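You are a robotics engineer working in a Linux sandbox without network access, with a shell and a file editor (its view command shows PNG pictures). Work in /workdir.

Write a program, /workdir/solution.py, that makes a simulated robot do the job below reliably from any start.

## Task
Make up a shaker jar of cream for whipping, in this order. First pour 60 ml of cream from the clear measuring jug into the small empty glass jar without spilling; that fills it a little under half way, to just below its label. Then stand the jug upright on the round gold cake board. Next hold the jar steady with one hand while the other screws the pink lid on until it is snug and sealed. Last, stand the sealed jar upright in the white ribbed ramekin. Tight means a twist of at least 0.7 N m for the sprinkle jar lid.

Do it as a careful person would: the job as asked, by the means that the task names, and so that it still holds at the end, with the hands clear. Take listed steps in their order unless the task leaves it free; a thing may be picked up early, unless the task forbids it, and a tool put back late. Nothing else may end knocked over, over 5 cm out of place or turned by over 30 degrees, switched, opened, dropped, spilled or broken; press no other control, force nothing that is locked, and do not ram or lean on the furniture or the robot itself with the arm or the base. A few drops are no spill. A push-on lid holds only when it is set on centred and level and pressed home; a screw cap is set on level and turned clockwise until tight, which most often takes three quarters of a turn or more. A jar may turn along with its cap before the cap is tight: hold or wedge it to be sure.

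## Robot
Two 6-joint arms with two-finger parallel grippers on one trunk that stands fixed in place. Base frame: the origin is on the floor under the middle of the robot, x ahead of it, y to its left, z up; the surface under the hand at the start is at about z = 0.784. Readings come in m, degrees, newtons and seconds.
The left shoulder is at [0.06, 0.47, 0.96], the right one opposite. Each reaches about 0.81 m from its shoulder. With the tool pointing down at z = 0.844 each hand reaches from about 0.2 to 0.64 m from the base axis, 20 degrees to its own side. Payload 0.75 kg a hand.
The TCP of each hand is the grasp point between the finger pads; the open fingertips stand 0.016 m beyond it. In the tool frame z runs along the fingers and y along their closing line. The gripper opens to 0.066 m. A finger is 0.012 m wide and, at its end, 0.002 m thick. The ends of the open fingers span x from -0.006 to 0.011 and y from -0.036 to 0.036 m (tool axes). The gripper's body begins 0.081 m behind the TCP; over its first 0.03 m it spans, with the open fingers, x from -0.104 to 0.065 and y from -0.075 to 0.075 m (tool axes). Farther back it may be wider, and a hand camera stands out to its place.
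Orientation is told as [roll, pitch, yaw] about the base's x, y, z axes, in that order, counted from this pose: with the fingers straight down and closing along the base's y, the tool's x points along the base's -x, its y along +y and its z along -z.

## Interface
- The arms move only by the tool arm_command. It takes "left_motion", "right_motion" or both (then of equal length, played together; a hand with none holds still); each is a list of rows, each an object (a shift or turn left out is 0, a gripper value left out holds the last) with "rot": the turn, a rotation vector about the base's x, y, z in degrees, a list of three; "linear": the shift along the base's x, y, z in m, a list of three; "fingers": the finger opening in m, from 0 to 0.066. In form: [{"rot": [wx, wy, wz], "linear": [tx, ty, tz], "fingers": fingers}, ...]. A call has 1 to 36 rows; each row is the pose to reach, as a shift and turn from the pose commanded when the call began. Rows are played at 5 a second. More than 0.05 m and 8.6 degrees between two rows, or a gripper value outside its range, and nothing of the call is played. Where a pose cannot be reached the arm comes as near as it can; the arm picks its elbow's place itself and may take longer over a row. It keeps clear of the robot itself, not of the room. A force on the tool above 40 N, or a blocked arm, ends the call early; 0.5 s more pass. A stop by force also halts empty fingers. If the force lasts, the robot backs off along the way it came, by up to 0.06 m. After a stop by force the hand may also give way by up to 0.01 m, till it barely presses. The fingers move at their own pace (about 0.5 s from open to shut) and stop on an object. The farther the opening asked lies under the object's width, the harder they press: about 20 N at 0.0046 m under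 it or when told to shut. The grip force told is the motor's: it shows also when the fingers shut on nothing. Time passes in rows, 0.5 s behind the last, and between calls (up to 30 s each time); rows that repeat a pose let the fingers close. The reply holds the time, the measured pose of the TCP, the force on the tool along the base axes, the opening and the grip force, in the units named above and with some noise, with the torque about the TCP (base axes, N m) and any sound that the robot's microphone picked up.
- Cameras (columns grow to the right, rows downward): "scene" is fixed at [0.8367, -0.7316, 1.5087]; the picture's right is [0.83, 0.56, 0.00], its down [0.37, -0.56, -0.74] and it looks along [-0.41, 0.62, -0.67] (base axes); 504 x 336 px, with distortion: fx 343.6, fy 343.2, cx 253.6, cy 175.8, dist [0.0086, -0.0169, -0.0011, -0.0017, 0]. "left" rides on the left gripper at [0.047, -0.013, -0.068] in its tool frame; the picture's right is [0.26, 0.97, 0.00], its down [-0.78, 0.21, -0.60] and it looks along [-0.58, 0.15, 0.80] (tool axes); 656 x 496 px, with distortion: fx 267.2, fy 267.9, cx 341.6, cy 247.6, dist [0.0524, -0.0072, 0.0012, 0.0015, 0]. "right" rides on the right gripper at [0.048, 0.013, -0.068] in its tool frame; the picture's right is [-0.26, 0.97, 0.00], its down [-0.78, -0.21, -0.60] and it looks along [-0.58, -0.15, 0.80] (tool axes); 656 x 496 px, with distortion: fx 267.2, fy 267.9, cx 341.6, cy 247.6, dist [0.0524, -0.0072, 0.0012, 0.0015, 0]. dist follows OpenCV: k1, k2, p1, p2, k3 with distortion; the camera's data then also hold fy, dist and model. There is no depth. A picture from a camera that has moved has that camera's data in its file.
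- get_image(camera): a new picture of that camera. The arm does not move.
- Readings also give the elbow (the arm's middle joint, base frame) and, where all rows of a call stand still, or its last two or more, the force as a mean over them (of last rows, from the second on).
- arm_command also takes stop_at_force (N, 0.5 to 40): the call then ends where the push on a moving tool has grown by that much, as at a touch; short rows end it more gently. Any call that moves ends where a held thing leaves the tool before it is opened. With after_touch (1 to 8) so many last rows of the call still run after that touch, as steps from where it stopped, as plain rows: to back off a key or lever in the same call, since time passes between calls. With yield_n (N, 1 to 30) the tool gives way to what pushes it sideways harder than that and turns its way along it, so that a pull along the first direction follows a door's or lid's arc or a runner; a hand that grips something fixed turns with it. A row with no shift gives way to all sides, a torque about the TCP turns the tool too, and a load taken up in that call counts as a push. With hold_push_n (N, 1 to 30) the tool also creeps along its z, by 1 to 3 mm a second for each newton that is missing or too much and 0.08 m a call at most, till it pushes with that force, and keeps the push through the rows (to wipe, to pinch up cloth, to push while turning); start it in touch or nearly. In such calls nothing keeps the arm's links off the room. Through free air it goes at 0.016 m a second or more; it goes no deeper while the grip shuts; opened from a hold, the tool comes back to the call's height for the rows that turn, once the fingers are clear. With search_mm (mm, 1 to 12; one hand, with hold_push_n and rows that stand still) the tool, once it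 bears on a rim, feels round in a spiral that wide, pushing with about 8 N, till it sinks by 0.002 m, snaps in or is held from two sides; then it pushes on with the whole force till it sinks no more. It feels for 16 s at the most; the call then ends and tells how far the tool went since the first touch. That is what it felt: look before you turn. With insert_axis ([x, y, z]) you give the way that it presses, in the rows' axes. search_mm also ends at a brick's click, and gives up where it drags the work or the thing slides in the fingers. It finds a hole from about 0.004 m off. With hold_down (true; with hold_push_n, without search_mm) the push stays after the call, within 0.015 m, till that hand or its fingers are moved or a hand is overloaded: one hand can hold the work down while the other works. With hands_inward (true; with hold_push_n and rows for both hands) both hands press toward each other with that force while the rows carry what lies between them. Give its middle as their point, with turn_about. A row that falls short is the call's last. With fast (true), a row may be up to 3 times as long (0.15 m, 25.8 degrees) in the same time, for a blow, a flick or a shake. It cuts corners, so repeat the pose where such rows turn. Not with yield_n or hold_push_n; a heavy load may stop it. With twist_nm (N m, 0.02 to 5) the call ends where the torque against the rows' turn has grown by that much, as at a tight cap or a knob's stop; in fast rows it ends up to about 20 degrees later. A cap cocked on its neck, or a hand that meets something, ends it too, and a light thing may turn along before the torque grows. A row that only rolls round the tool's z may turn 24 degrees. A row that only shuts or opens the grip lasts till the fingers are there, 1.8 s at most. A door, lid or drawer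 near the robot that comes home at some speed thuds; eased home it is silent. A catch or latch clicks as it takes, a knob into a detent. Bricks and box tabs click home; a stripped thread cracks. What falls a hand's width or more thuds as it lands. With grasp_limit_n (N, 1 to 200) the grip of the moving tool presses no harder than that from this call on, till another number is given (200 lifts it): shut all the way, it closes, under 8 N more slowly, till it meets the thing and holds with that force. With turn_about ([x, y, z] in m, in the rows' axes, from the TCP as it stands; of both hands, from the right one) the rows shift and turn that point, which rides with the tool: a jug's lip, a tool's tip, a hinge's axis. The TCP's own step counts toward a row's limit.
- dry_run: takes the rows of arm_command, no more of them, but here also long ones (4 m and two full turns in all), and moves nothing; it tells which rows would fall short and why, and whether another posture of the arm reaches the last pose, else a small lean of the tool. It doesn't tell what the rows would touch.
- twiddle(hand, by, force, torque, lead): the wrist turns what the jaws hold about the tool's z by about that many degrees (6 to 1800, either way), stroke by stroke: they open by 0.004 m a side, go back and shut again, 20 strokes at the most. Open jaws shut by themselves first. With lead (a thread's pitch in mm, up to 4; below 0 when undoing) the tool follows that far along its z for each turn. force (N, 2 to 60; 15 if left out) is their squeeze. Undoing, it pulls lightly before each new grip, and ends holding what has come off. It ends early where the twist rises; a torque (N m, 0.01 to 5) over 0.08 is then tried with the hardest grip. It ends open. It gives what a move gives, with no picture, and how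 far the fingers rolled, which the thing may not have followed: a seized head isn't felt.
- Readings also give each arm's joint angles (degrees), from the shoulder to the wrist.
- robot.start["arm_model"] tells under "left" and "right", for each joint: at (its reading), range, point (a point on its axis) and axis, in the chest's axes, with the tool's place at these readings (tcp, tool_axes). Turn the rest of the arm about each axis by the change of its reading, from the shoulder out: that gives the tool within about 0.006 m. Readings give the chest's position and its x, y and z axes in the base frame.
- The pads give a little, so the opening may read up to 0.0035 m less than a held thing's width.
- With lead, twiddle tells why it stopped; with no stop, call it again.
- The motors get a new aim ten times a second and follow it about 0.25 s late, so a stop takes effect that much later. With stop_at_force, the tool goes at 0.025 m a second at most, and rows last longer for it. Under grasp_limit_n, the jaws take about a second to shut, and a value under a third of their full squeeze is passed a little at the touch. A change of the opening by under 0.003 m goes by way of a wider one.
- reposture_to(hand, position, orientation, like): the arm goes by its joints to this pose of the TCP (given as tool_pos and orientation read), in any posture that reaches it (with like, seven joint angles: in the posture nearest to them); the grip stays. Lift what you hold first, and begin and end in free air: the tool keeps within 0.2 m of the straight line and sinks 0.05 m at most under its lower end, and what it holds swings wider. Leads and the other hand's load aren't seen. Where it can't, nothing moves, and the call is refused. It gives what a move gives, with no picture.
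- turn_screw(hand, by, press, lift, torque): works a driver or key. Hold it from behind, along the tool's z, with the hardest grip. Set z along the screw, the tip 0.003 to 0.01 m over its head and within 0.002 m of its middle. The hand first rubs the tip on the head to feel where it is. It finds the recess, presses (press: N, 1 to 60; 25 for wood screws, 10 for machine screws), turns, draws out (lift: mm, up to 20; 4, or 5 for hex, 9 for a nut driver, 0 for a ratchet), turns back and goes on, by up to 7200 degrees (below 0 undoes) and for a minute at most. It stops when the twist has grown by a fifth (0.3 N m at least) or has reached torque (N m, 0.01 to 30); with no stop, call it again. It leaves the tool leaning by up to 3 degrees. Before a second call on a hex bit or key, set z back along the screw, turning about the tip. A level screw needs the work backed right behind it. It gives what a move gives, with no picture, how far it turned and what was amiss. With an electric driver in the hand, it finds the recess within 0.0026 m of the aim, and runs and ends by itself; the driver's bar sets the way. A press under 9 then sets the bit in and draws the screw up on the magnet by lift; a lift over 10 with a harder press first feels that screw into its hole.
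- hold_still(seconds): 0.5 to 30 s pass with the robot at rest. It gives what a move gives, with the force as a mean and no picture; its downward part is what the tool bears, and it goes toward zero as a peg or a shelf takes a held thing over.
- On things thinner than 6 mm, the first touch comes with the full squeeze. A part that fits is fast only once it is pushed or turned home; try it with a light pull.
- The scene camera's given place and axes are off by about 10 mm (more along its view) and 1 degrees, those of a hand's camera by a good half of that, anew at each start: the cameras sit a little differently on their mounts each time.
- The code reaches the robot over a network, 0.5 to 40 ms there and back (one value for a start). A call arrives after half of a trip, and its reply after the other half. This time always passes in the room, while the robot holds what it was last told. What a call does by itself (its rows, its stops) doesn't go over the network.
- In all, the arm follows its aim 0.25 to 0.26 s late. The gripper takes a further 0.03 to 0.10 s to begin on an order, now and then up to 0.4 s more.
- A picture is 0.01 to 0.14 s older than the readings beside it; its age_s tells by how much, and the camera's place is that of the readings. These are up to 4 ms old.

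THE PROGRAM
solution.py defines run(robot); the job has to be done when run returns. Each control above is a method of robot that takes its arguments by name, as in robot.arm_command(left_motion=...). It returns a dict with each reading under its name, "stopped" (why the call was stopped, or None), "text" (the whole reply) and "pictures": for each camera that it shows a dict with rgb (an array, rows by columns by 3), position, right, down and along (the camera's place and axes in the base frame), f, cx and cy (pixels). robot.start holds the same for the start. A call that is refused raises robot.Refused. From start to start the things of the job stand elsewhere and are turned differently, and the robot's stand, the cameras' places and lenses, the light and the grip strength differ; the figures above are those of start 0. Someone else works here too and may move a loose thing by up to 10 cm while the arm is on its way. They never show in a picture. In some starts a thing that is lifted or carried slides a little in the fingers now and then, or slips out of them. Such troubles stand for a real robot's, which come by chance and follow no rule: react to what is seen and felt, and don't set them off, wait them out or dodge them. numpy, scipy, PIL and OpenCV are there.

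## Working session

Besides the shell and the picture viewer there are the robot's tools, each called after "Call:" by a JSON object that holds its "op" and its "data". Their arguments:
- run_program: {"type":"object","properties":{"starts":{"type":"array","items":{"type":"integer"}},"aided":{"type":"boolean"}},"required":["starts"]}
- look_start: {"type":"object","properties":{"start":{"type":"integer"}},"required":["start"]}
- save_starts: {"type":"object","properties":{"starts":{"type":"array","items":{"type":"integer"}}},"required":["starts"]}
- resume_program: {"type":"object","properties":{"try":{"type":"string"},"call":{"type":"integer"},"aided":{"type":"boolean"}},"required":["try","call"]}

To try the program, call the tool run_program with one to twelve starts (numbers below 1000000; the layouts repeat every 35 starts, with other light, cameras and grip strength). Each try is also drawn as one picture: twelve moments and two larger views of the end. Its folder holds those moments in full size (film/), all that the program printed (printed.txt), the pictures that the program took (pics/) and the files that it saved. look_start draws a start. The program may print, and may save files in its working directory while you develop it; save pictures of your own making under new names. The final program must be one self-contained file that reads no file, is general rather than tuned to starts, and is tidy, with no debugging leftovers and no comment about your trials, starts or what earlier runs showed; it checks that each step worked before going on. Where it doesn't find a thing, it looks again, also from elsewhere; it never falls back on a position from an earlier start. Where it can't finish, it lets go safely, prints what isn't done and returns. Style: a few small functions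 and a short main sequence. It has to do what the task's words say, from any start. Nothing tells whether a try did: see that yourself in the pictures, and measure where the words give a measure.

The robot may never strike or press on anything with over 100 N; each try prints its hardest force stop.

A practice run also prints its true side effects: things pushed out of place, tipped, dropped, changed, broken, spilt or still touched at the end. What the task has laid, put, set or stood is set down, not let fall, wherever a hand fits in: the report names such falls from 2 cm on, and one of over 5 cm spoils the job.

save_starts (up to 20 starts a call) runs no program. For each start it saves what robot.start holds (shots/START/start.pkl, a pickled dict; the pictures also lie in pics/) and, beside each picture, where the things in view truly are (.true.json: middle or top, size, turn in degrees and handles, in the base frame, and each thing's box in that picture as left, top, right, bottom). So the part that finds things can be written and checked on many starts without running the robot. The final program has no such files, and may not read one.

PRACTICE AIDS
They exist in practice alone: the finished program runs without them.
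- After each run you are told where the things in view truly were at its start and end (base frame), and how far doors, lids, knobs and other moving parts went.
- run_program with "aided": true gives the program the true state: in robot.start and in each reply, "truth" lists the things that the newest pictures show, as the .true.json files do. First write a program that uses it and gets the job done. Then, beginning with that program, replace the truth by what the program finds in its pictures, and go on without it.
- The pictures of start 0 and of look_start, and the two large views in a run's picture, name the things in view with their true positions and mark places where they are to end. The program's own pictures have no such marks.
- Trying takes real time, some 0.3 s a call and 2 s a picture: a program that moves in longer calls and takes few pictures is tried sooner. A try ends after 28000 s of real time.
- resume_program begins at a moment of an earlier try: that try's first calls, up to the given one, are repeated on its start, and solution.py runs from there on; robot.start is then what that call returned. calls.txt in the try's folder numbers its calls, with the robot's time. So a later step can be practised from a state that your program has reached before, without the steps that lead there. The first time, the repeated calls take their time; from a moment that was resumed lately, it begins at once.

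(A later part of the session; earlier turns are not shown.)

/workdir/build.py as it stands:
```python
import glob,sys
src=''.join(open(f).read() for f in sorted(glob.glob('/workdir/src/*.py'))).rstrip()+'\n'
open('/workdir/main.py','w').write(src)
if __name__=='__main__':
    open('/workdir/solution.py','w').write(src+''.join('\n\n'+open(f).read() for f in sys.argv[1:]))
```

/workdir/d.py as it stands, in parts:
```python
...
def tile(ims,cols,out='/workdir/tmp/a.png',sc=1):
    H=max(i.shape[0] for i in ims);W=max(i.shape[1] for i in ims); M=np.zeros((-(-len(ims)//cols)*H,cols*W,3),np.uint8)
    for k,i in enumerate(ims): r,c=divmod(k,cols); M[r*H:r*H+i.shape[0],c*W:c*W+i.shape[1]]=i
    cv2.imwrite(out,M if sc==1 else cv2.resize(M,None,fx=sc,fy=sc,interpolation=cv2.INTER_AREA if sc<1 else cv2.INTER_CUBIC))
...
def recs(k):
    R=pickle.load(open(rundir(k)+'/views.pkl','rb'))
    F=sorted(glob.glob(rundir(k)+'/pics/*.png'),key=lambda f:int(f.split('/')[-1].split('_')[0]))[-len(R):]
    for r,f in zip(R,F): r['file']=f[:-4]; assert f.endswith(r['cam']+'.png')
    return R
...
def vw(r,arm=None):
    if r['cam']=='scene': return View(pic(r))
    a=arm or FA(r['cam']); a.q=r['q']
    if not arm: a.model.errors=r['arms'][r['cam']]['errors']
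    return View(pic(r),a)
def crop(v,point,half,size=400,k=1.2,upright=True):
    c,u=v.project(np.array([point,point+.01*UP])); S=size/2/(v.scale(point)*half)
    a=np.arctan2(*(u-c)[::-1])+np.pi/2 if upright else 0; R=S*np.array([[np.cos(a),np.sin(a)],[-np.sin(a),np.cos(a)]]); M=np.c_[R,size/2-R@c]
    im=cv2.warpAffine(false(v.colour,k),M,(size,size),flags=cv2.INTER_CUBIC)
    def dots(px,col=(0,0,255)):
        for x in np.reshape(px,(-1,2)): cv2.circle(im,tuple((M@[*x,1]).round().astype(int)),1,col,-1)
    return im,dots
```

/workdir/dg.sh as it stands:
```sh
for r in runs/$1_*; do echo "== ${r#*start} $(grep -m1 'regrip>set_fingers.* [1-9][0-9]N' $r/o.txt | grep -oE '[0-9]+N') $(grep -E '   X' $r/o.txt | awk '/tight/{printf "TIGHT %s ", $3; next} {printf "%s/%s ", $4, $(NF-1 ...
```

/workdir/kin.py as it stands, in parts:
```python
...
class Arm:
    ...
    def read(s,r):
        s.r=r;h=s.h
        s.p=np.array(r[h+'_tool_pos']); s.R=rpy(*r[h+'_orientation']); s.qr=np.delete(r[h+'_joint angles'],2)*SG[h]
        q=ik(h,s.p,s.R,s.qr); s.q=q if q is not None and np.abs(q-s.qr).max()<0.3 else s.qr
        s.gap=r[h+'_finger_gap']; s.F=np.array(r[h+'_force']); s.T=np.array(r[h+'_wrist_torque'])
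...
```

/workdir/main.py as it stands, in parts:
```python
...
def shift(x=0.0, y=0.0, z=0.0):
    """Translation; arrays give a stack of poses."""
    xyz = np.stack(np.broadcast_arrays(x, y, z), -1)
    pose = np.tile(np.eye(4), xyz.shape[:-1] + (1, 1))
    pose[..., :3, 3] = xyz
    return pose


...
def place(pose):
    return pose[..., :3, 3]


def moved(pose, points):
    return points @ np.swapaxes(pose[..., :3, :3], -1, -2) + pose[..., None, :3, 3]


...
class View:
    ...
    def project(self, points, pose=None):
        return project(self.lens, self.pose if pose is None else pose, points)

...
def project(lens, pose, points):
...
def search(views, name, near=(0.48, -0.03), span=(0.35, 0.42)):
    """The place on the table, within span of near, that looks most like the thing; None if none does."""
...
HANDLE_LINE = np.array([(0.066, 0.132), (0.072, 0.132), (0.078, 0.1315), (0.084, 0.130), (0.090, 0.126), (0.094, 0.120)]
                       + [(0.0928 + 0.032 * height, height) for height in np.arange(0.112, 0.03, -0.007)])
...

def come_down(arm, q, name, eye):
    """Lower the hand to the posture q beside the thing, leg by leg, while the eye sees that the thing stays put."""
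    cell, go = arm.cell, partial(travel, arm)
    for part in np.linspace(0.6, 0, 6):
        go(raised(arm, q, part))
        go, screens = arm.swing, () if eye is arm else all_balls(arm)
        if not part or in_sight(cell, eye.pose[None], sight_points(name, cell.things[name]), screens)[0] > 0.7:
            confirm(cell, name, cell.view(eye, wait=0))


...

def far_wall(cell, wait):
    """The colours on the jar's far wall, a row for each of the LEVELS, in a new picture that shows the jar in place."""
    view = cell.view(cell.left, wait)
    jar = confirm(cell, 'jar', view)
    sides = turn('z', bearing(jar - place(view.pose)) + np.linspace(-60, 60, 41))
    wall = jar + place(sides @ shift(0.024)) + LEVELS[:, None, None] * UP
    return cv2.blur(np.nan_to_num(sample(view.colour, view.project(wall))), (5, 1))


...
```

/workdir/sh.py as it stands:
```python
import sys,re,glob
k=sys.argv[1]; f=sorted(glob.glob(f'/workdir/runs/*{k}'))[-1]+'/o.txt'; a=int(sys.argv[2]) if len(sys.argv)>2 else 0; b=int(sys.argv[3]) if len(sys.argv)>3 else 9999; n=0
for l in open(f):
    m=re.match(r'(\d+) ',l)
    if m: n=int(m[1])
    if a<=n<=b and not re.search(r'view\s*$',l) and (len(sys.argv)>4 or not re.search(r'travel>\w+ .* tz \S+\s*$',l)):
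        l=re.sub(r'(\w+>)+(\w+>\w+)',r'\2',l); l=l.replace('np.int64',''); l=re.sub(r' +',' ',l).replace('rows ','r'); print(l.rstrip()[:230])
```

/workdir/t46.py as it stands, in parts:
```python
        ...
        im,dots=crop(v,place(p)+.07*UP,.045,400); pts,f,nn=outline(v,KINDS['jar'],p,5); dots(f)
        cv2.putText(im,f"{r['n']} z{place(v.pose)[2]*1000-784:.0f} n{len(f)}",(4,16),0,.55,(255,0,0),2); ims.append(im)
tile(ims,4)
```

Call:
{"op": "run_program", "data": {"starts": [12,53,39,5,9,10,14,15], "aided": true}}

```text
start 12: the program ran to its end; ended at 842 s after 634 calls; force stops 0; side effects: none; picture: runs/031_start12/film.png
truly, at the start (base frame, m): measuring jug middle [0.286, -0.301, 0.856], turned -126.0 degrees; sprinkle jar middle [0.447, -0.155, 0.83], turned 71.0 degrees; cake board middle [0.574, -0.336, 0.785], turned 173.0 degrees; ramekin middle [0.56, 0.025, 0.807], turned 9.0 degrees; sprinkle jar lid middle [0.4, -0.025, 0.791], turned -90.0 degrees; bundled apron middle [0.368, 0.352, 0.844], turned -82.0 degrees
truly, at the end (base frame, m): measuring jug middle [0.577, -0.352, 0.859], turned -75.0 degrees; sprinkle jar middle [0.549, 0.023, 0.838], turned 111.0 degrees; cake board middle [0.574, -0.336, 0.785], turned 173.0 degrees; ramekin middle [0.56, 0.025, 0.807], turned 9.0 degrees; bundled apron middle [0.368, 0.352, 0.844], turned -82.0 degrees; bundled apron middle [0.37, 0.365, 0.806], turned -90.0 degrees
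The sealed jar of cream stands in the ramekin, and the jug on the cake board.

start 53: the program ran to its end; ended at 555 s after 423 calls; force stops 0; side effects: jug tipped; spilled 131 ml or g; jug was dropped, not set down; something was spilt; picture: runs/031_start53/film.png
truly, at the start (base frame, m): measuring jug middle [0.373, -0.188, 0.856], turned 180.0 degrees; sprinkle jar middle [0.397, -0.031, 0.83], turned -34.0 degrees; cake board middle [0.645, -0.133, 0.785], turned -82.0 degrees; ramekin middle [0.635, 0.102, 0.807], turned -123.0 degrees; bundled apron middle [0.368, 0.302, 0.844], turned -82.0 degrees; sprinkle jar lid middle [0.4, 0.097, 0.791], turned -90.0 degrees; bundled apron middle [0.37, 0.315, 0.806], turned -90.0 degrees
truly, at the end (base frame, m): measuring jug middle [0.657, -0.571, 0.832], turned -116.0 degrees; sprinkle jar middle [0.397, -0.031, 0.83], turned -34.0 degrees; cake board middle [0.646, -0.133, 0.785], turned -82.0 degrees; ramekin middle [0.635, 0.102, 0.807], turned -123.0 degrees; bundled apron middle [0.368, 0.302, 0.844], turned -82.0 degrees; bundled apron middle [0.37, 0.315, 0.806], turned -90.0 degrees
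Looking again: the jug is not to be seen.
Looking again: the jug is not to be seen.
Looking again: the jug is not to be seen.
Looking again: the jug is not to be seen.
Looking again: the jug is not to be seen.
Looking again: the jug is not to be seen.
Looking again: the jug is not to be seen.
Looking again: the jug is not to be seen.
Looking again: the jug is not to be seen.
Looking again: the jug is not to be seen.
Looking again: the jug is not to be seen.
Looking again: the jug is not to be seen.
Not done: stand the jug on the cake board; screw the lid on; stand the jar in the ramekin

start 39: the program ran to its end; ended at 632 s after 486 calls; force stops 0; side effects: none; picture: runs/031_start39/film.png
truly, at the start (base frame, m): measuring jug middle [0.287, -0.356, 0.856], turned -173.0 degrees; sprinkle jar middle [0.323, -0.03, 0.83], turned -5.0 degrees; cake board middle [0.523, -0.31, 0.785], turned -153.0 degrees; ramekin middle [0.426, 0.001, 0.807], turned -115.0 degrees; sprinkle jar lid middle [0.324, 0.05, 0.791], turned -90.0 degrees; bundled apron middle [0.368, 0.352, 0.844], turned -82.0 degrees; candle cup middle [0.604, -0.05, 0.806], turned -90.0 degrees; bundled apron middle [0.37, 0.365, 0.806], turned -90.0 degrees
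truly, at the end (base frame, m): measuring jug middle [0.526, -0.322, 0.859], turned -77.0 degrees; sprinkle jar middle [0.423, 0.001, 0.838], turned -20.0 degrees; cake board middle [0.523, -0.31, 0.785], turned -153.0 degrees; ramekin middle [0.426, 0.001, 0.807], turned -115.0 degrees; bundled apron middle [0.368, 0.352, 0.844], turned -82.0 degrees; bundled apron middle [0.37, 0.365, 0.806], turned -90.0 degrees
The sealed jar of cream stands in the ramekin, and the jug on the cake board.

start 5: the program ran to its end; ended at 631 s after 479 calls; force stops 0; side effects: none; picture: runs/031_start5/film.png
truly, at the start (base frame, m): measuring jug middle [0.371, -0.16, 0.856], turned 24.0 degrees; sprinkle jar middle [0.413, 0.04, 0.83], turned -52.0 degrees; cake board middle [0.614, -0.182, 0.785], turned -112.0 degrees; ramekin middle [0.619, 0.219, 0.807], turned -69.0 degrees; sprinkle jar lid middle [0.4, 0.182, 0.791], turned -90.0 degrees; bundled apron middle [0.368, 0.402, 0.844], turned -82.0 degrees; bundled apron middle [0.37, 0.415, 0.806], turned -90.0 degrees
truly, at the end (base frame, m): measuring jug middle [0.623, -0.192, 0.859], turned -65.0 degrees; sprinkle jar middle [0.617, 0.22, 0.838], turned -23.0 degrees; cake board middle [0.614, -0.182, 0.785], turned -112.0 degrees; ramekin middle [0.619, 0.219, 0.807], turned -69.0 degrees; bundled apron middle [0.368, 0.402, 0.844], turned -82.0 degrees; bundled apron middle [0.37, 0.415, 0.806], turned -90.0 degrees
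The sealed jar of cream stands in the ramekin, and the jug on the cake board.

start 9: the program ran to its end; ended at 864 s after 647 calls; force stops 0; side effects: none; picture: runs/031_start9/film.png
truly, at the start (base frame, m): measuring jug middle [0.371, -0.361, 0.856], turned -88.0 degrees; sprinkle jar middle [0.449, -0.15, 0.83], turned 114.0 degrees; cake board middle [0.605, -0.369, 0.785], turned -148.0 degrees; ramekin middle [0.569, 0.042, 0.807], turned -137.0 degrees; sprinkle jar lid middle [0.4, -0.005, 0.791], turned -90.0 degrees
truly, at the end (base frame, m): measuring jug middle [0.607, -0.379, 0.859], turned -78.0 degrees; sprinkle jar middle [0.567, 0.045, 0.838], turned 167.0 degrees; cake board middle [0.605, -0.369, 0.785], turned -148.0 degrees; ramekin middle [0.569, 0.042, 0.807], turned -137.0 degrees; bundled apron middle [0.368, 0.452, 0.844], turned -82.0 degrees; bundled apron middle [0.37, 0.465, 0.806], turned -90.0 degrees
Looking again: the board is not where it was.
Looking again: the board is not where it was.
The sealed jar of cream stands in the ramekin, and the jug on the cake board.

start 10: the program ran to its end; ended at 851 s after 617 calls; force stops 0; side effects: none; picture: runs/031_start10/film.png
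truly, at the start (base frame, m): measuring jug middle [0.295, -0.352, 0.856], turned 80.0 degrees; sprinkle jar middle [0.421, -0.123, 0.83], turned 82.0 degrees; cake board middle [0.679, -0.28, 0.785], turned -23.0 degrees; ramekin middle [0.517, -0.051, 0.807], turned -94.0 degrees; sprinkle jar lid middle [0.4, -0.011, 0.791], turned -90.0 degrees; bundled apron middle [0.368, 0.352, 0.844], turned -82.0 degrees; bundled apron middle [0.37, 0.365, 0.806], turned -90.0 degrees
truly, at the end (base frame, m): measuring jug middle [0.679, -0.287, 0.859], turned -78.0 degrees; sprinkle jar middle [0.516, -0.051, 0.838], turned 43.0 degrees; cake board middle [0.679, -0.28, 0.785], turned -23.0 degrees; ramekin middle [0.517, -0.051, 0.807], turned -94.0 degrees; bundled apron middle [0.368, 0.352, 0.844], turned -82.0 degrees; bundled apron middle [0.37, 0.365, 0.806], turned -90.0 degrees
The sealed jar of cream stands in the ramekin, and the jug on the cake board.

start 14: the program ran to its end; ended at 758 s after 554 calls; force stops 0; side effects: none; picture: runs/031_start14/film.png
truly, at the start (base frame, m): measuring jug middle [0.292, -0.193, 0.856], turned -149.0 degrees; sprinkle jar middle [0.315, 0.157, 0.83], turned 25.0 degrees; cake board middle [0.638, -0.114, 0.785], turned -87.0 degrees; ramekin middle [0.635, 0.164, 0.807], turned -31.0 degrees; sprinkle jar lid middle [0.4, 0.168, 0.791], turned -90.0 degrees
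truly, at the end (base frame, m): measuring jug middle [0.637, -0.125, 0.859], turned -78.0 degrees; sprinkle jar middle [0.635, 0.164, 0.838], turned 83.0 degrees; cake board middle [0.638, -0.114, 0.785], turned -87.0 degrees; ramekin middle [0.635, 0.164, 0.807], turned -31.0 degrees; bundled apron middle [0.368, 0.602, 0.844], turned -82.0 degrees; bundled apron middle [0.37, 0.615, 0.806], turned -90.0 degrees
The sealed jar of cream stands in the ramekin, and the jug on the cake board.

start 15: the program ran to its end; ended at 733 s after 564 calls; force stops 0; side effects: none; picture: runs/031_start15/film.png
truly, at the start (base frame, m): measuring jug middle [0.354, -0.254, 0.856], turned -53.0 degrees; sprinkle jar middle [0.284, -0.061, 0.83], turned -110.0 degrees; cake board middle [0.619, -0.325, 0.785], turned 43.0 degrees; ramekin middle [0.551, -0.043, 0.807], turned -47.0 degrees; sprinkle jar lid middle [0.388, 0.05, 0.791], turned -90.0 degrees; bundled apron middle [0.418, 0.352, 0.844], turned -82.0 degrees; bundled apron middle [0.42, 0.365, 0.806], turned -90.0 degrees
truly, at the end (base frame, m): measuring jug middle [0.623, -0.335, 0.859], turned -74.0 degrees; sprinkle jar middle [0.548, -0.045, 0.838], turned -165.0 degrees; cake board middle [0.619, -0.325, 0.785], turned 43.0 degrees; ramekin middle [0.551, -0.043, 0.807], turned -47.0 degrees; bundled apron middle [0.418, 0.352, 0.844], turned -82.0 degrees; bundled apron middle [0.42, 0.365, 0.806], turned -90.0 degrees
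The sealed jar of cream stands in the ramekin, and the jug on the cake board.
```

```bash
cd /workdir; bash dg.sh 031 | cut -c1-200; n=$(grep -A2 -m1 "STEP park_jug" runs/031_start53/o.txt | grep -oE '^[0-9]+' | head -1); grep -E "STOCK|PLAN" runs/031_start53/o.txt | cut -c1-200 | head -8; python sh.py 031_start53 $((n-2)) $((n+22)) v | cut -c1-220
```

```text
== 10 33N 0/0 79/0 159/0 238/0 256/1 TIGHT 0.91 270/1  LEV 32.3 33.3 35.0 35.3  n25
== 12 32N 0/25 78/23 157/19 240/1 319/0 39/0 118/0 139/0 150/0 TIGHT 0.87 150/0  LEV 30.0 33.3 34.0 34.5  n25
== 14 34N 0/21 80/19 160/19 241/0 320/1 39/1 119/1 140/0 TIGHT 0.87 150/0  LEV 30.8 32.8 34.0 35.0  n26
== 15 33N 0/1 79/0 159/0 238/0 257/0 271/0 TIGHT 0.87 270/0  LEV 31.8 32.8 34.8 34.8  n26
== 39 33N 0/0 79/1 159/1 239/1 258/1 270/0 TIGHT 0.91 271/0  LEV 29.3 32.5 34.5 34.8  n25
== 5 29N 0/11 78/0 158/0 237/1 316/1 332/0 -13/0 TIGHT 0.91 -12/0  LEV 29.5 32.0 34.0 34.3  n24
== 53   LEV 28.8 31.0 35.5 38.8  n17
     12 the jug is not to be seen @ look_around>take_stock
== 9 33N 0/1 79/0 159/1 238/1 259/0 TIGHT 0.89 270/0  LEV 32.3 32.5 33.8 34.8  n24
      2 the board is not where it was @ park_jug>stand>transfer>confirm
   STOCK ~board(643.8,-140.2,0.0 y0.0 t0.0) ~ramekin(634.8,95.2,23.0 y0.0 t0.0) ~jug(371.8,-193.3,72.5 y179.0 t0.0) ~jar(396.6,-36.4,46.5 y0.0 t0.0) ~lid(400.6,92.2,7.5 y0.0 t0.0) 
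   PLAN jug right -1 ['HANDLE1', 'JUG1'] [ 386.5 -193.6]->[296.5 -94.2] turn 31 h27 r14
   PLAN jug right -1 ['HANDLE1', 'JUG1'] [ 386.5 -193.6]->[296.5 -94.2] turn 31 h27 r14
   PLAN jug right -1 [] [299.4 -92.9]->[ 643.8 -140.2] turn -44 h120 r20
163 192.0 r pour_cream>tilt_jug r36 p [ 211.2 -130.1 145.9] q6 31 gap 4.6 33N tz 0.13 ~jug(283.3,-102.5,110.5 y-150.4 t7.9) jug(285,-98,110 y-151 t11)
164 194.1 r pour_cream>tilt_jug r8 p [ 211.2 -129.3 126.7] q6 20 gap 4.6 33N tz 0.09 ~jug(287.1,-100.1,101.6 y-150.7 t0.4) jug(289,-96,101 y-151 t3)
STEP park_jug real 653s
165 197.4 l travel>swing r13 p [428.1 20.8 271.5] q6 110 gap 65.9 0N tz -0.34 jug(288,-96,101 y-151 t4)
166 199.1 l travel>jump r0 p [528.2 51.3 276.1] q6 34 gap 65.9 0N tz -0.15
167 201.2 l travel>swing r8 p [536.7 46. 146.4] q6 34 gap 65.9 0N tz 0.08
 FIT board [89] [ 0.3 -0. 1.4] ~board(644.1,-140.2,1.4 y0.0 t0.0)
 PLAN jug right -1 [] [299.4 -92.9]->[ 643.8 -140.2] turn -44 h120 r20
170 210.1 r transfer>carry r36 p [ 527.5 -106.6 210.3] q6 51 gap 4.6 33N tz 0.45 ~jug(603.7,-134.5,184.9 y168.3 t0.9) jug(604,-128,184 y168 t4)
171 213.0 r transfer>carry r12 p [ 553.1 -103.8 131.8] q6 41 gap 4.6 32N tz -0.08 ~jug(627.8,-136.0,106.8 y165.2 t0.8) jug(628,-129,106 y165 t4)
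 FIT jug [52, 52, 61] [ 4.2 -6.3 -3.7] ~jug(627.7,-138.8,101.9 y164.8 t4.3)
 FIT board [66] [0.4 0. 1.5] ~board(644.2,-140.2,1.5 y-0.0 t0.0)
174 215.9 r put_down>glide r6 p [ 554.8 -103.2 116. ] q6 43 gap 4.6 34N tz -0.05 ~jug(627.6,-136.0,79.7 y165.0 t0.6) jug(628,-127,84 y165 t8)
175 217.2 r put_down>settle r4 p [ 557. -103.4 116.9] q6 42 gap 4.6 33N tz 0.00 ~jug(630.1,-136.7,81.9 y164.8 t0.4) jug(631,-127,86 y165 t7)
176 219.4 r put_down>glide r8 p [ 554.2 -102.2 106.7] q6 40 gap 4.6 34N tz 0.17 ~jug(628.4,-134.7,73.1 y165.5 t1.4) jug(629,-126,80 y165 t5)
177 220.5 r let_go>set_fingers r2 p [ 554.1 -101.7 106.1] q6 41 gap 33.6 0N tz 0.32 ~jug(627.4,-134.2,70.8 y165.3 t0.2) jug(644,-124,75 y166 t0) board(646,-133,1 y-82 t0)
178 222.8 r put_down>let_go r9 p [ 536.2 -166.9 104.5] q6 37 gap 33.6 0N tz 0.04 jug(630,-142,75 y-172 t0)
179 224.9 l travel>swing r8 p [531.5 47.5 266.3] q6 34 gap 65.9 0N tz 0.08
180 226.6 l travel>jump r0 p [365.4 455.6 403.5] q6 0 gap 65.9 0N tz -0.04 jug(629,-142,75 y-172 t0)
181 229.5 r travel>swing r11 p [ 532.1 -166.7 261.1] q6 37 gap 33.8 1N tz -0.21 jug(579,-157,186 y-171 t37)
182 233.3 r travel>jump r0 p [ 358.9 -476.3 390.9] q6 0 gap 33.6 0N tz -0.07 jug(657,-559,51 y-114 t87) heard: thud
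STEP look_around real 823s
183 235.2 l travel>jump r0 p [301.6 263.5 446.2] q6 -50 gap 65.9 0N tz 0.11 jug(657,-571,48 y-116 t86)
186 239.3 l travel>jump r0 p [370.9 196.7 395.1] q6 133 gap 65.9 0N tz 0.24
```

```bash
cd /workdir && python sh.py 031_start53 84 112 | cut -c1-200; grep LEVEL runs/031_start53/o.txt | awk '{printf "%s ",$2}'; ls runs/031_start53/film; cat > t48.py <<'E'
from d import *
R=recs('031_start53'); ims=[]
for r in [r for r in R if r['arms']['right']['load']=='jug' and 'far_wall' not in r['tag'] and 'come_down' not in r['tag']][:6]:
    v=vw(r); a=r['arms']['right']; p=a['pose']@np.linalg.inv(a['grip'])
    im,dots=crop(v,place(p@shift(.06,0,.08)),.12,500); dots(v.project(moved(p,np.insert(HANDLE_LINE,1,0,1)[::2]))); dots(v.project(place(a['pose'])[None]),(0,255,0))
    cv2.putText(im,f"{r['n']}",(4,16),0,.55,(255,0,0),2); ims.append(im)
tile(ims,3)
E
python t48.py
```

```text
84 101.5 r come_down>swing r5 p [ 294.7 -245.8 120.3] q6 3 gap 34.0 0N tz 0.14
 FIT jug [92] [-0.9 0.7 0.5] ~jug(370.9,-192.6,73.0 y179.0 t0.0)
86 103.1 r come_down>swing r5 p [ 289.7 -246.8 98.5] q6 3 gap 34.0 0N tz 0.10
 FIT jug [91] [-1. 0.9 0.6] ~jug(370.8,-192.4,73.1 y179.0 t0.0)
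88 105.0 r grasp>glide r6 p [ 291.7 -213. 97.7] q6 3 gap 34.0 0N tz 0.18
 FIT jug [91] [-0.9 0.7 0.4] ~jug(371.0,-192.6,72.9 y179.0 t0.0)
90 107.3 r grasp>glide r9 p [ 291.4 -179. 93.4] q6 4 gap 33.8 0N tz -0.13 jug(374,-187,72 y179 t0)
91 108.5 r grasp>set_fingers r2 p [ 291.5 -179. 93.7] q6 3 gap 4.8 33N tz -0.04
92 110.6 r pick_up>glide r8 p [ 288.8 -179.9 108.3] q6 8 gap 4.8 33N tz 0.13 ~jug(368.9,-194.5,85.1 y179.0 t1.4) jug(370,-187,82 y179 t4)
93 111.9 r pick_up>settle r4 p [ 291.3 -178.8 112.8] q6 8 gap 4.8 33N tz -0.03 ~jug(371.7,-193.2,90.9 y179.0 t0.4) jug(373,-186,88 y179 t3)
 FIT jug [91, 89, 88] [-2.2 2.2 -2.7] ~jug(369.4,-190.9,88.1 y179.5 t0.2)
96 115.5 l travel>swing r9 p [348.5 -60.1 268.2] q6 21 gap 65.9 0N tz 0.03 jug(374,-186,88 y179 t3)
 FIT jar [90] [0.3 0.2 0.5] ~jar(396.9,-36.2,47.0 y-0.0 t0.0)
 PLAN jug right -1 ['HANDLE1', 'JUG1'] [ 386.5 -193.6]->[296.5 -94.2] turn 31 h27 r14
101 124.0 r pour_cream>carry r16 p [ 209.8 -131.5 123.4] q6 19 gap 4.8 33N tz -0.16 ~jug(283.1,-102.5,98.6 y-149.9 t0.5) jug(287,-97,98 y-150 t3)
 FIT jar [90] [0.2 0.1 0.5] ~jar(396.8,-36.3,47.0 y0.0 t0.0)
 FIT jug [92, 92, 92] [ 1.3 0.8 -0.7] ~jug(283.9,-101.9,97.8 y-149.9 t0.4)
104 132.9 r pour_cream>tilt_jug r36 p [266.9 -97.4 256.4] q6 104 gap 4.8 33N tz -0.30 ~jug(295.2,-94.9,177.7 y-150.2 t53.6) jug(298,-89,177 y-152 t57)
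105 134.0 r pour_cream>tilt_jug r3 p [267.7 -97.1 256.9] q6 104 gap 4.8 33N tz 0.15 ~jug(295.9,-94.5,178.2 y-150.1 t53.6) jug(298,-89,178 y-151 t57)
106 135.4 r pour_cream>settle r4 p [269.8 -96.8 259.4] q6 104 gap 4.6 33N tz -0.38 ~jug(297.8,-94.5,180.6 y-150.4 t53.8) jug(300,-89,180 y-152 t57)
107 136.7 r pour_cream>settle r4 p [270.5 -96. 261. ] q6 104 gap 4.6 33N tz -0.24 ~jug(298.6,-92.9,182.3 y-149.9 t53.5) jug(301,-87,182 y-151 t57)
108 138.0 r pour_cream>settle r4 p [269. -97.1 258.6] q6 105 gap 4.6 33N tz -0.01 ~jug(296.0,-95.1,179.4 y-150.2 t54.5) jug(298,-89,179 y-151 t58)
109 139.3 r pour_cream>settle r4 p [269.8 -96.5 259.6] q6 104 gap 4.6 33N tz 0.01 ~jug(297.3,-93.8,180.6 y-149.9 t54.0) jug(300,-88,180 y-151 t57)
110 140.4 check>view jug(300,-88,181 y-151 t57)
 FIT jar [90] [0.2 0.3 0.4] ~jar(396.7,-36.1,46.9 y-0.0 t0.0)
 FIT jug [49, 44, 33] [ 1.7 1.5 -0.7] ~jug(299.3,-92.6,180.0 y-150.0 t54.0)
3.0 3.0 3.0 3.0 3.0 5.3 8.8 12.5 13.5 16.8 20.3 23.8 25.5 28.8 31.0 35.5 38.8 00_0s.png
01_17s.png
02_47s.png
03_70s.png
04_105s.png
05_133s.png
06_176s.png
07_225s.png
08_285s.png
09_352s.png
10_464s.png
11_555s.png
```

View /workdir/tmp/a.png

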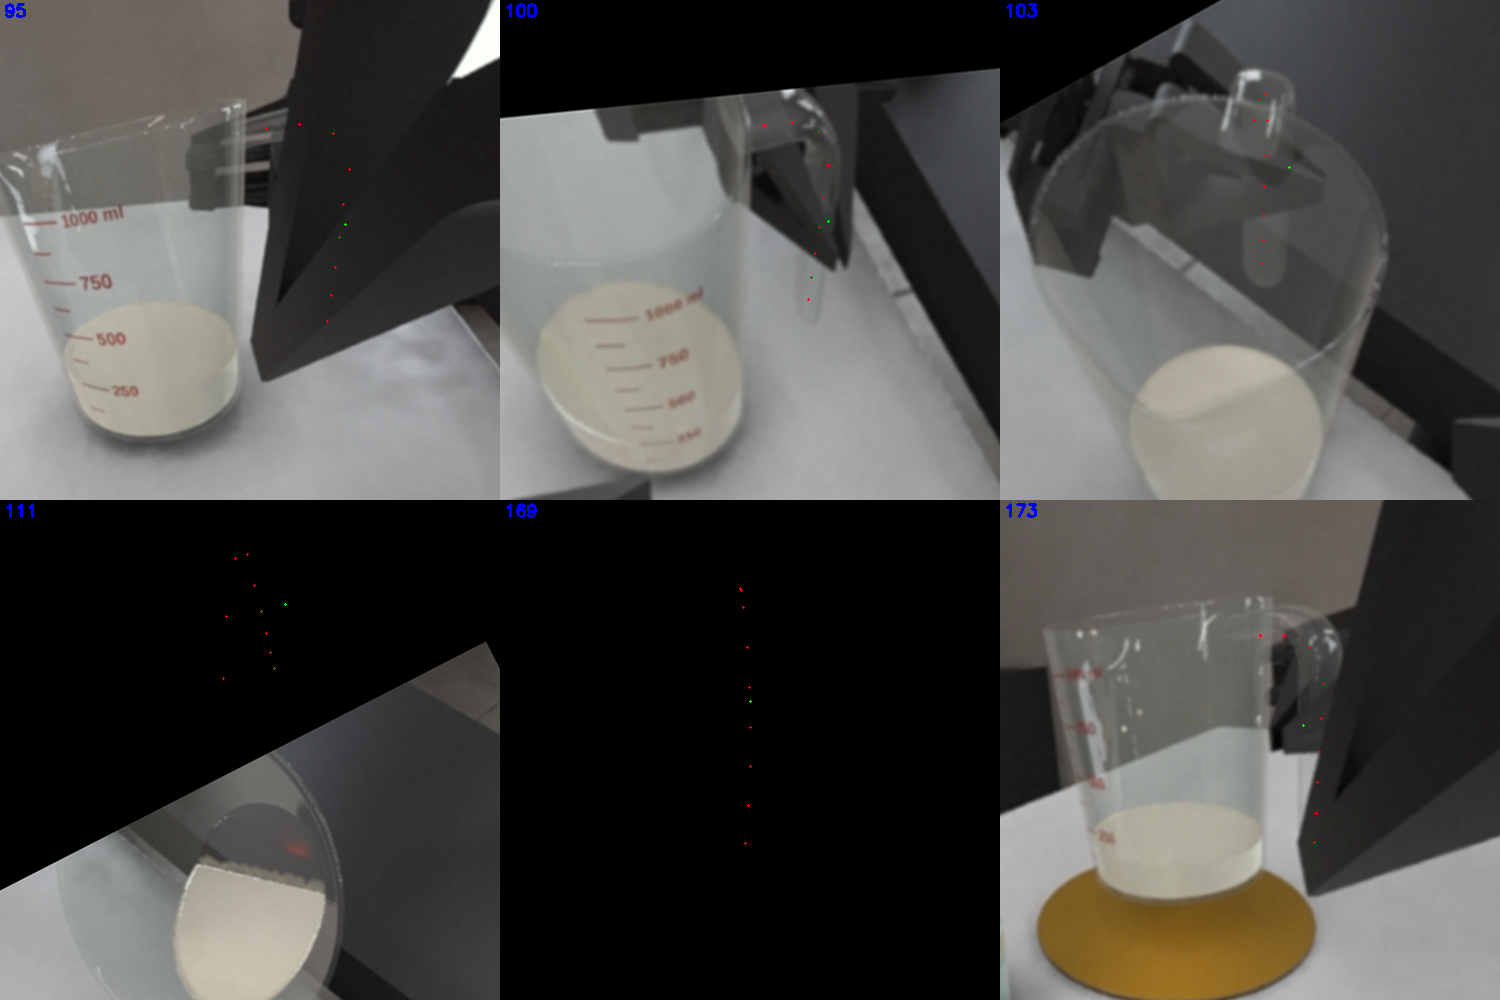

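```bash
cd /workdir && cat > t49.py <<'E'
import re,glob,numpy as np
np.set_printoptions(suppress=True,precision=0)
for f in sorted(glob.glob('runs/0[23]*/o.txt')+glob.glob('runs/019*/o.txt')):
    L=open(f).read().split('\n'); jug=None; hist=[]; plan=''; fit=''
    for i,l in enumerate(L):
        if 'PLAN jug' in l and "['" in l: plan=re.search(r"\['(\w+)",l)[1]
        if re.match(r' +FIT jug \[\d+,',l): fit=re.sub(r' +',' ',l[11:].split('~')[0])+l.split()[-1]
        if not l[:1].isdigit(): continue
        m=re.search(r' jug\((-?\d+),(-?\d+),(-?\d+) y(-?\d+) t(\d+)',l)
        if m: jug=np.array(m.groups(),float)
        p=re.search(r' p \[(.*?)\].*gap ([\d.]+) (\d+)N',l)
        if p: hist.append((l,jug,np.array(p[1].split(),float),p[2],p[3],plan,fit))
    for i,h in enumerate(hist[:-1]):
        if 'let_go>set_fingers' in h[0] and '~jug' in h[0] and h[1] is not None:
            a,b,c=hist[i-1],h,hist[i+1]
            print(f[5:-6].replace('_start',' '),h[5][6:],a[3],a[4],'z',a[2][2],'t',a[1][4],'open',(b[1]-a[1])[:4],'back',(c[1]-b[1])[:4],h[6])
E
python t49.py
```

```text
019 0 _TOP0 18.1 20 z 124.2 t 0.0 open [0. 0. 0. 0.] back [0. 0. 0. 0.] 
019 0 0 4.1 20 z 95.6 t 1.0 open [-2.  0. -1.  0.] back [0. 0. 0. 0.] 
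019 11 0 4.3 31 z 92.8 t 0.0 open [-1.  1.  0.  0.] back [0. 0. 0. 0.] 
019 27 0 3.9 29 z 95.0 t 4.0 open [ 0.  4. -2.  0.] back [0. 0. 0. 0.] 
019 34 1 5.2 33 z 96.5 t 0.0 open [0. 0. 0. 0.] back [0. 0. 0. 0.] 
019 6 0 4.3 23 z 95.8 t 1.0 open [ 1.  1. -1. -1.] back [0. 0. 0. 0.] 
019 6 0 4.8 23 z 97.8 t 0.0 open [0. 0. 0. 0.] back [0. 0. 0. 0.] 
026 0 _TOP0 18.4 20 z 125.7 t 1.0 open [-1. -1. -1.  0.] back [0. 0. 0. 0.] [92, 90, 83] [ 2.6 -2.1 -1.8] t3.4)
026 0 0 2.7 20 z 96.4 t 4.0 open [-4.  7. -2.  0.] back [0. 0. 0. 0.] [51, 41, 46] [-5.4 -7.7 2.5] t3.6)
026 11 0 4.1 31 z 99.9 t 1.0 open [-2.  5.  0. -2.] back [0. 0. 0. 0.] [68, 67, 66] [ 1.2 7.4 11.1] t3.0)
026 18 _TOP1 18.2 23 z 125.0 t 0.0 open [-1.  0.  0.  0.] back [0. 0. 0. 0.] [92, 92, 92] [ 4.1 2.6 -2.2] t2.1)
026 18 0 4.6 23 z 92.9 t 0.0 open [-1.  0.  0.  0.] back [0. 0. 0. 0.] [92, 92, 92] [0.8 1.2 0.1] t1.2)
026 22 0 3.8 33 z 95.3 t 0.0 open [0. 0. 0. 0.] back [0. 0. 0. 0.] [56, 55, 40] [-2. 5.7 7.5] t2.0)
026 30 1 4.1 23 z 93.6 t 0.0 open [0. 0. 0. 0.] back [0. 0. 0. 0.] [92, 92, 92] [-0.9 -1. 1.9] t1.0)
026 8 _TOP0 17.9 33 z 123.5 t 1.0 open [-2.  0. -1.  0.] back [0. 0. 0. 0.] [87, 87, 88] [ 0.3 -0.3 0.6] t0.7)
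026 8 0 4.4 33 z 99.4 t 0.0 open [-3.  4.  0. -1.] back [0. 0. 0. 0.] [64, 64, 63] [-2.5 8.5 10. ] t3.6)
030 12 _TOP1 18.1 32 z 125.7 t 0.0 open [0. 0. 0. 0.] back [0. 0. 0. 0.] [92, 92, 92] [ 0.9 -1. -1. ] t0.9)
030 13 _TOP0 18.0 22 z 123.7 t 0.0 open [-1.  0.  0.  0.] back [0. 0. 0. 0.] [85, 85, 85] [ 27.1 -6.2 -10.4] t11.7)
030 13 0 5.1 22 z 106.7 t 0.0 open [-3.  5.  0. -2.] back [0. 0. 0. 0.] [49, 49, 37] [-2. 6. 4.1] t1.2)
030 18 _TOP1 18.2 24 z 125.9 t 1.0 open [-1.  0. -1.  0.] back [0. 0. 0. 0.] [92, 92, 92] [ 1.7 1.9 -1.4] t1.4)
030 18 0 4.2 23 z 90.3 t 6.0 open [-4.  9. -3.  1.] back [0. 0. 0. 0.] [51, 41, 46] [ 2.9 -8.4 -1.8] t5.9)
030 19 _TOP1 18.0 26 z 126.6 t 0.0 open [0. 0. 0. 0.] back [0. 0. 0. 0.] [85, 86, 85] [ 6.5 2. -5.3] t2.6)
030 19 0 5.0 26 z 94.1 t 3.0 open [-3.  6. -1.  0.] back [0. 0. 0. 0.] [49, 50, 47] [ 0.3 -4.6 1.8] t3.3)
030 25 _TOP0 18.0 26 z 123.4 t 1.0 open [-2. -1. -1.  0.] back [0. 0. 0. 0.] [72, 71, 26] [ 2.1 -0.6 -1. ] t1.4)
030 25 0 3.7 26 z 100.5 t 2.0 open [ 2.  2. -2. -1.] back [0. 0. 0. 0.] [50, 50, 57] [ 3.2 3.4 -3. ] t2.6)
030 30 1 4.6 23 z 99.6 t 0.0 open [0. 0. 0. 0.] back [0. 0. 0. 0.] [52, 55, 40] [ 1. -2. 1.1] t1.8)
030 4 _TOP1 17.9 33 z 123.7 t 0.0 open [-1.  0.  0.  0.] back [0. 0. 0. 0.] [87, 88, 85] [-0.6 3.2 -0.7] t0.7)
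030 4 0 3.5 34 z 98.8 t 1.0 open [ 0.  2.  0. -1.] back [0. 0. 0. 0.] [45, 48, 43] [-3.5 3.7 1.5] t1.3)
030 7 _TOP0 18.3 23 z 124.5 t 1.0 open [-1.  1. -1.  0.] back [0. 0. 0. 0.] [87, 87, 86] [ 2.1 0.6 -0.2] t1.0)
030 7 0 4.2 23 z 91.1 t 7.0 open [-1. 10. -3.  0.] back [-1. -1.  0. -2.] [52, 45, 7] [ 4.2 -9.9 5.9] t6.1)
031 10  17.7 33 z 123.9 t 0.0 open [-1.  0.  0.  0.] back [0. 0. 0. 0.] [81, 83, 82] [ 1.1 -0.1 -0.5] t0.6)
031 10 0 2.9 33 z 95.3 t 4.0 open [-1.  5. -2. -1.] back [0. 0. 0. 0.] [52, 45, 47] [-1.4 -7. 0.9] t4.0)
031 12  18.1 32 z 126.0 t 0.0 open [ 0. -1.  0.  0.] back [0. 0. 0. 0.] [92, 92, 92] [ 3.6 -1.7 -2.2] t1.8)
031 12 0 4.2 32 z 94.8 t 1.0 open [0. 1. 0. 0.] back [0. 0. 0. 0.] [40, 48, 41] [1.2 1.5 0.8] t0.4)
031 14  19.6 33 z 135.1 t 0.0 open [0. 0. 0. 0.] back [0. 0. 0. 0.] [90, 90, 90] [ 8. 7.2 -13.4] t4.3)
031 14 0 2.0 33 z 96.3 t 4.0 open [ 0.  3. -2.  3.] back [0. 0. 0. 0.] [30, 29, 23] [-5.4 -3.5 1.2] t1.5)
031 15  17.8 33 z 120.8 t 4.0 open [-6.  2. -2.  0.] back [0. 0. 0. 0.] [92, 91, 92] [ 1.2 0.1 -0.1] t0.9)
031 15 0 3.9 33 z 92.8 t 3.0 open [ 1.  4. -1.  0.] back [0. 0. 0. 0.] [50, 50, 46] [ 0.5 -3.4 2.9] t2.5)
031 39  18.2 33 z 123.1 t 2.0 open [-3.  1. -1.  0.] back [0. 0. 0. 0.] [92, 92, 92] [ 3. -0.3 -0.1] t0.9)
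031 39 0 2.6 33 z 98.5 t 1.0 open [ 1.  2. -1.  1.] back [0. 0. 0. 0.] [36, 40, 34] [-2.1 2.9 -6.1] t0.8)
031 5  18.2 29 z 124.2 t 2.0 open [-3.  0. -1. -1.] back [0. 0. 0. 0.] [92, 92, 92] [ 0.8 -1.4 -0.7] t1.8)
031 5 0 1.7 28 z 96.8 t 1.0 open [ 2.  3. -1.  2.] back [0. 0. 0. 0.] [48, 51, 37] [-3.3 0.6 5.2] t0.5)
031 53 1 4.6 34 z 106.7 t 5.0 open [15.  2. -5.  1.] back [ -14.  -18.    0. -338.] [52, 52, 61] [ 4.2 -6.3 -3.7] t4.3)
031 9  17.4 33 z 123.1 t 0.0 open [0. 0. 0. 0.] back [0. 0. 0. 0.] [92, 92, 92] [11.6 -8.8 -6.3] t5.7)
031 9 0 2.5 33 z 95.2 t 4.0 open [ 0.  4. -2.  0.] back [0. 0. 0. 0.] [48, 43, 50] [-2.5 -7.9 1.8] t4.4)
```

```bash
cd /workdir && for r in 031_start5 031_start14 031_start9 031_start39 031_start53 031_start10 026_start0; do echo -n "$r: "; grep -E "^[0-9]+ .* r .*~jug" runs/$r/o.txt | sed -E 's/.*gap ([0-9.]+) .*~jug\([^)]* t([0-9]+)\.[0-9]\).*/\1 \2/' | awk '{if ($1-p>0.35||p-$1>0.35) {printf "%s@t%s ",$1,$2; p=$1}}'; echo; done; python - <<'E'
from d import *
ims=[]
for k in ('031_start5','031_start14','031_start53'):
  R=recs(k)
  R=[r for r in R if r['arms']['right']['load']=='jug' and r['arms']['right']['gap']<.01 and 'far_wall' not in r['tag'] and 'come_down' not in r['tag']]
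  for r in (R[0],R[1],R[-1]):
    v=vw(r); a=r['arms']['right']; p=a['pose']@np.linalg.inv(a['grip'])
    im,dots=crop(v,place(a['pose']),.06,450); im=(255*(im/255)**.55).astype(np.uint8)
    cv2.putText(im,f"{k} {r['n']}",(4,16),0,.55,(255,0,0),2); ims.append(im)
tile(ims,3)
E
```

```text
031_start5: 18.2@t1 34.3@t0 4.6@t1 4.0@t0 3.0@t53 2.0@t53 33.7@t0 
031_start14: 17.6@t0 19.6@t0 33.6@t0 4.2@t1 3.4@t62 2.5@t64 2.0@t0 33.9@t0 
031_start9: 17.7@t0 33.5@t0 4.3@t1 3.7@t0 2.8@t66 33.5@t0 
031_start39: 18.2@t0 34.0@t0 4.3@t1 3.6@t1 2.6@t53 33.7@t0 
031_start53: 4.8@t1 33.6@t0 
031_start10: 17.7@t0 33.8@t0 4.4@t1 2.9@t8 33.8@t0 
026_start0: 18.4@t0 34.3@t0 4.1@t1 3.2@t0 2.7@t66 33.5@t0 
```

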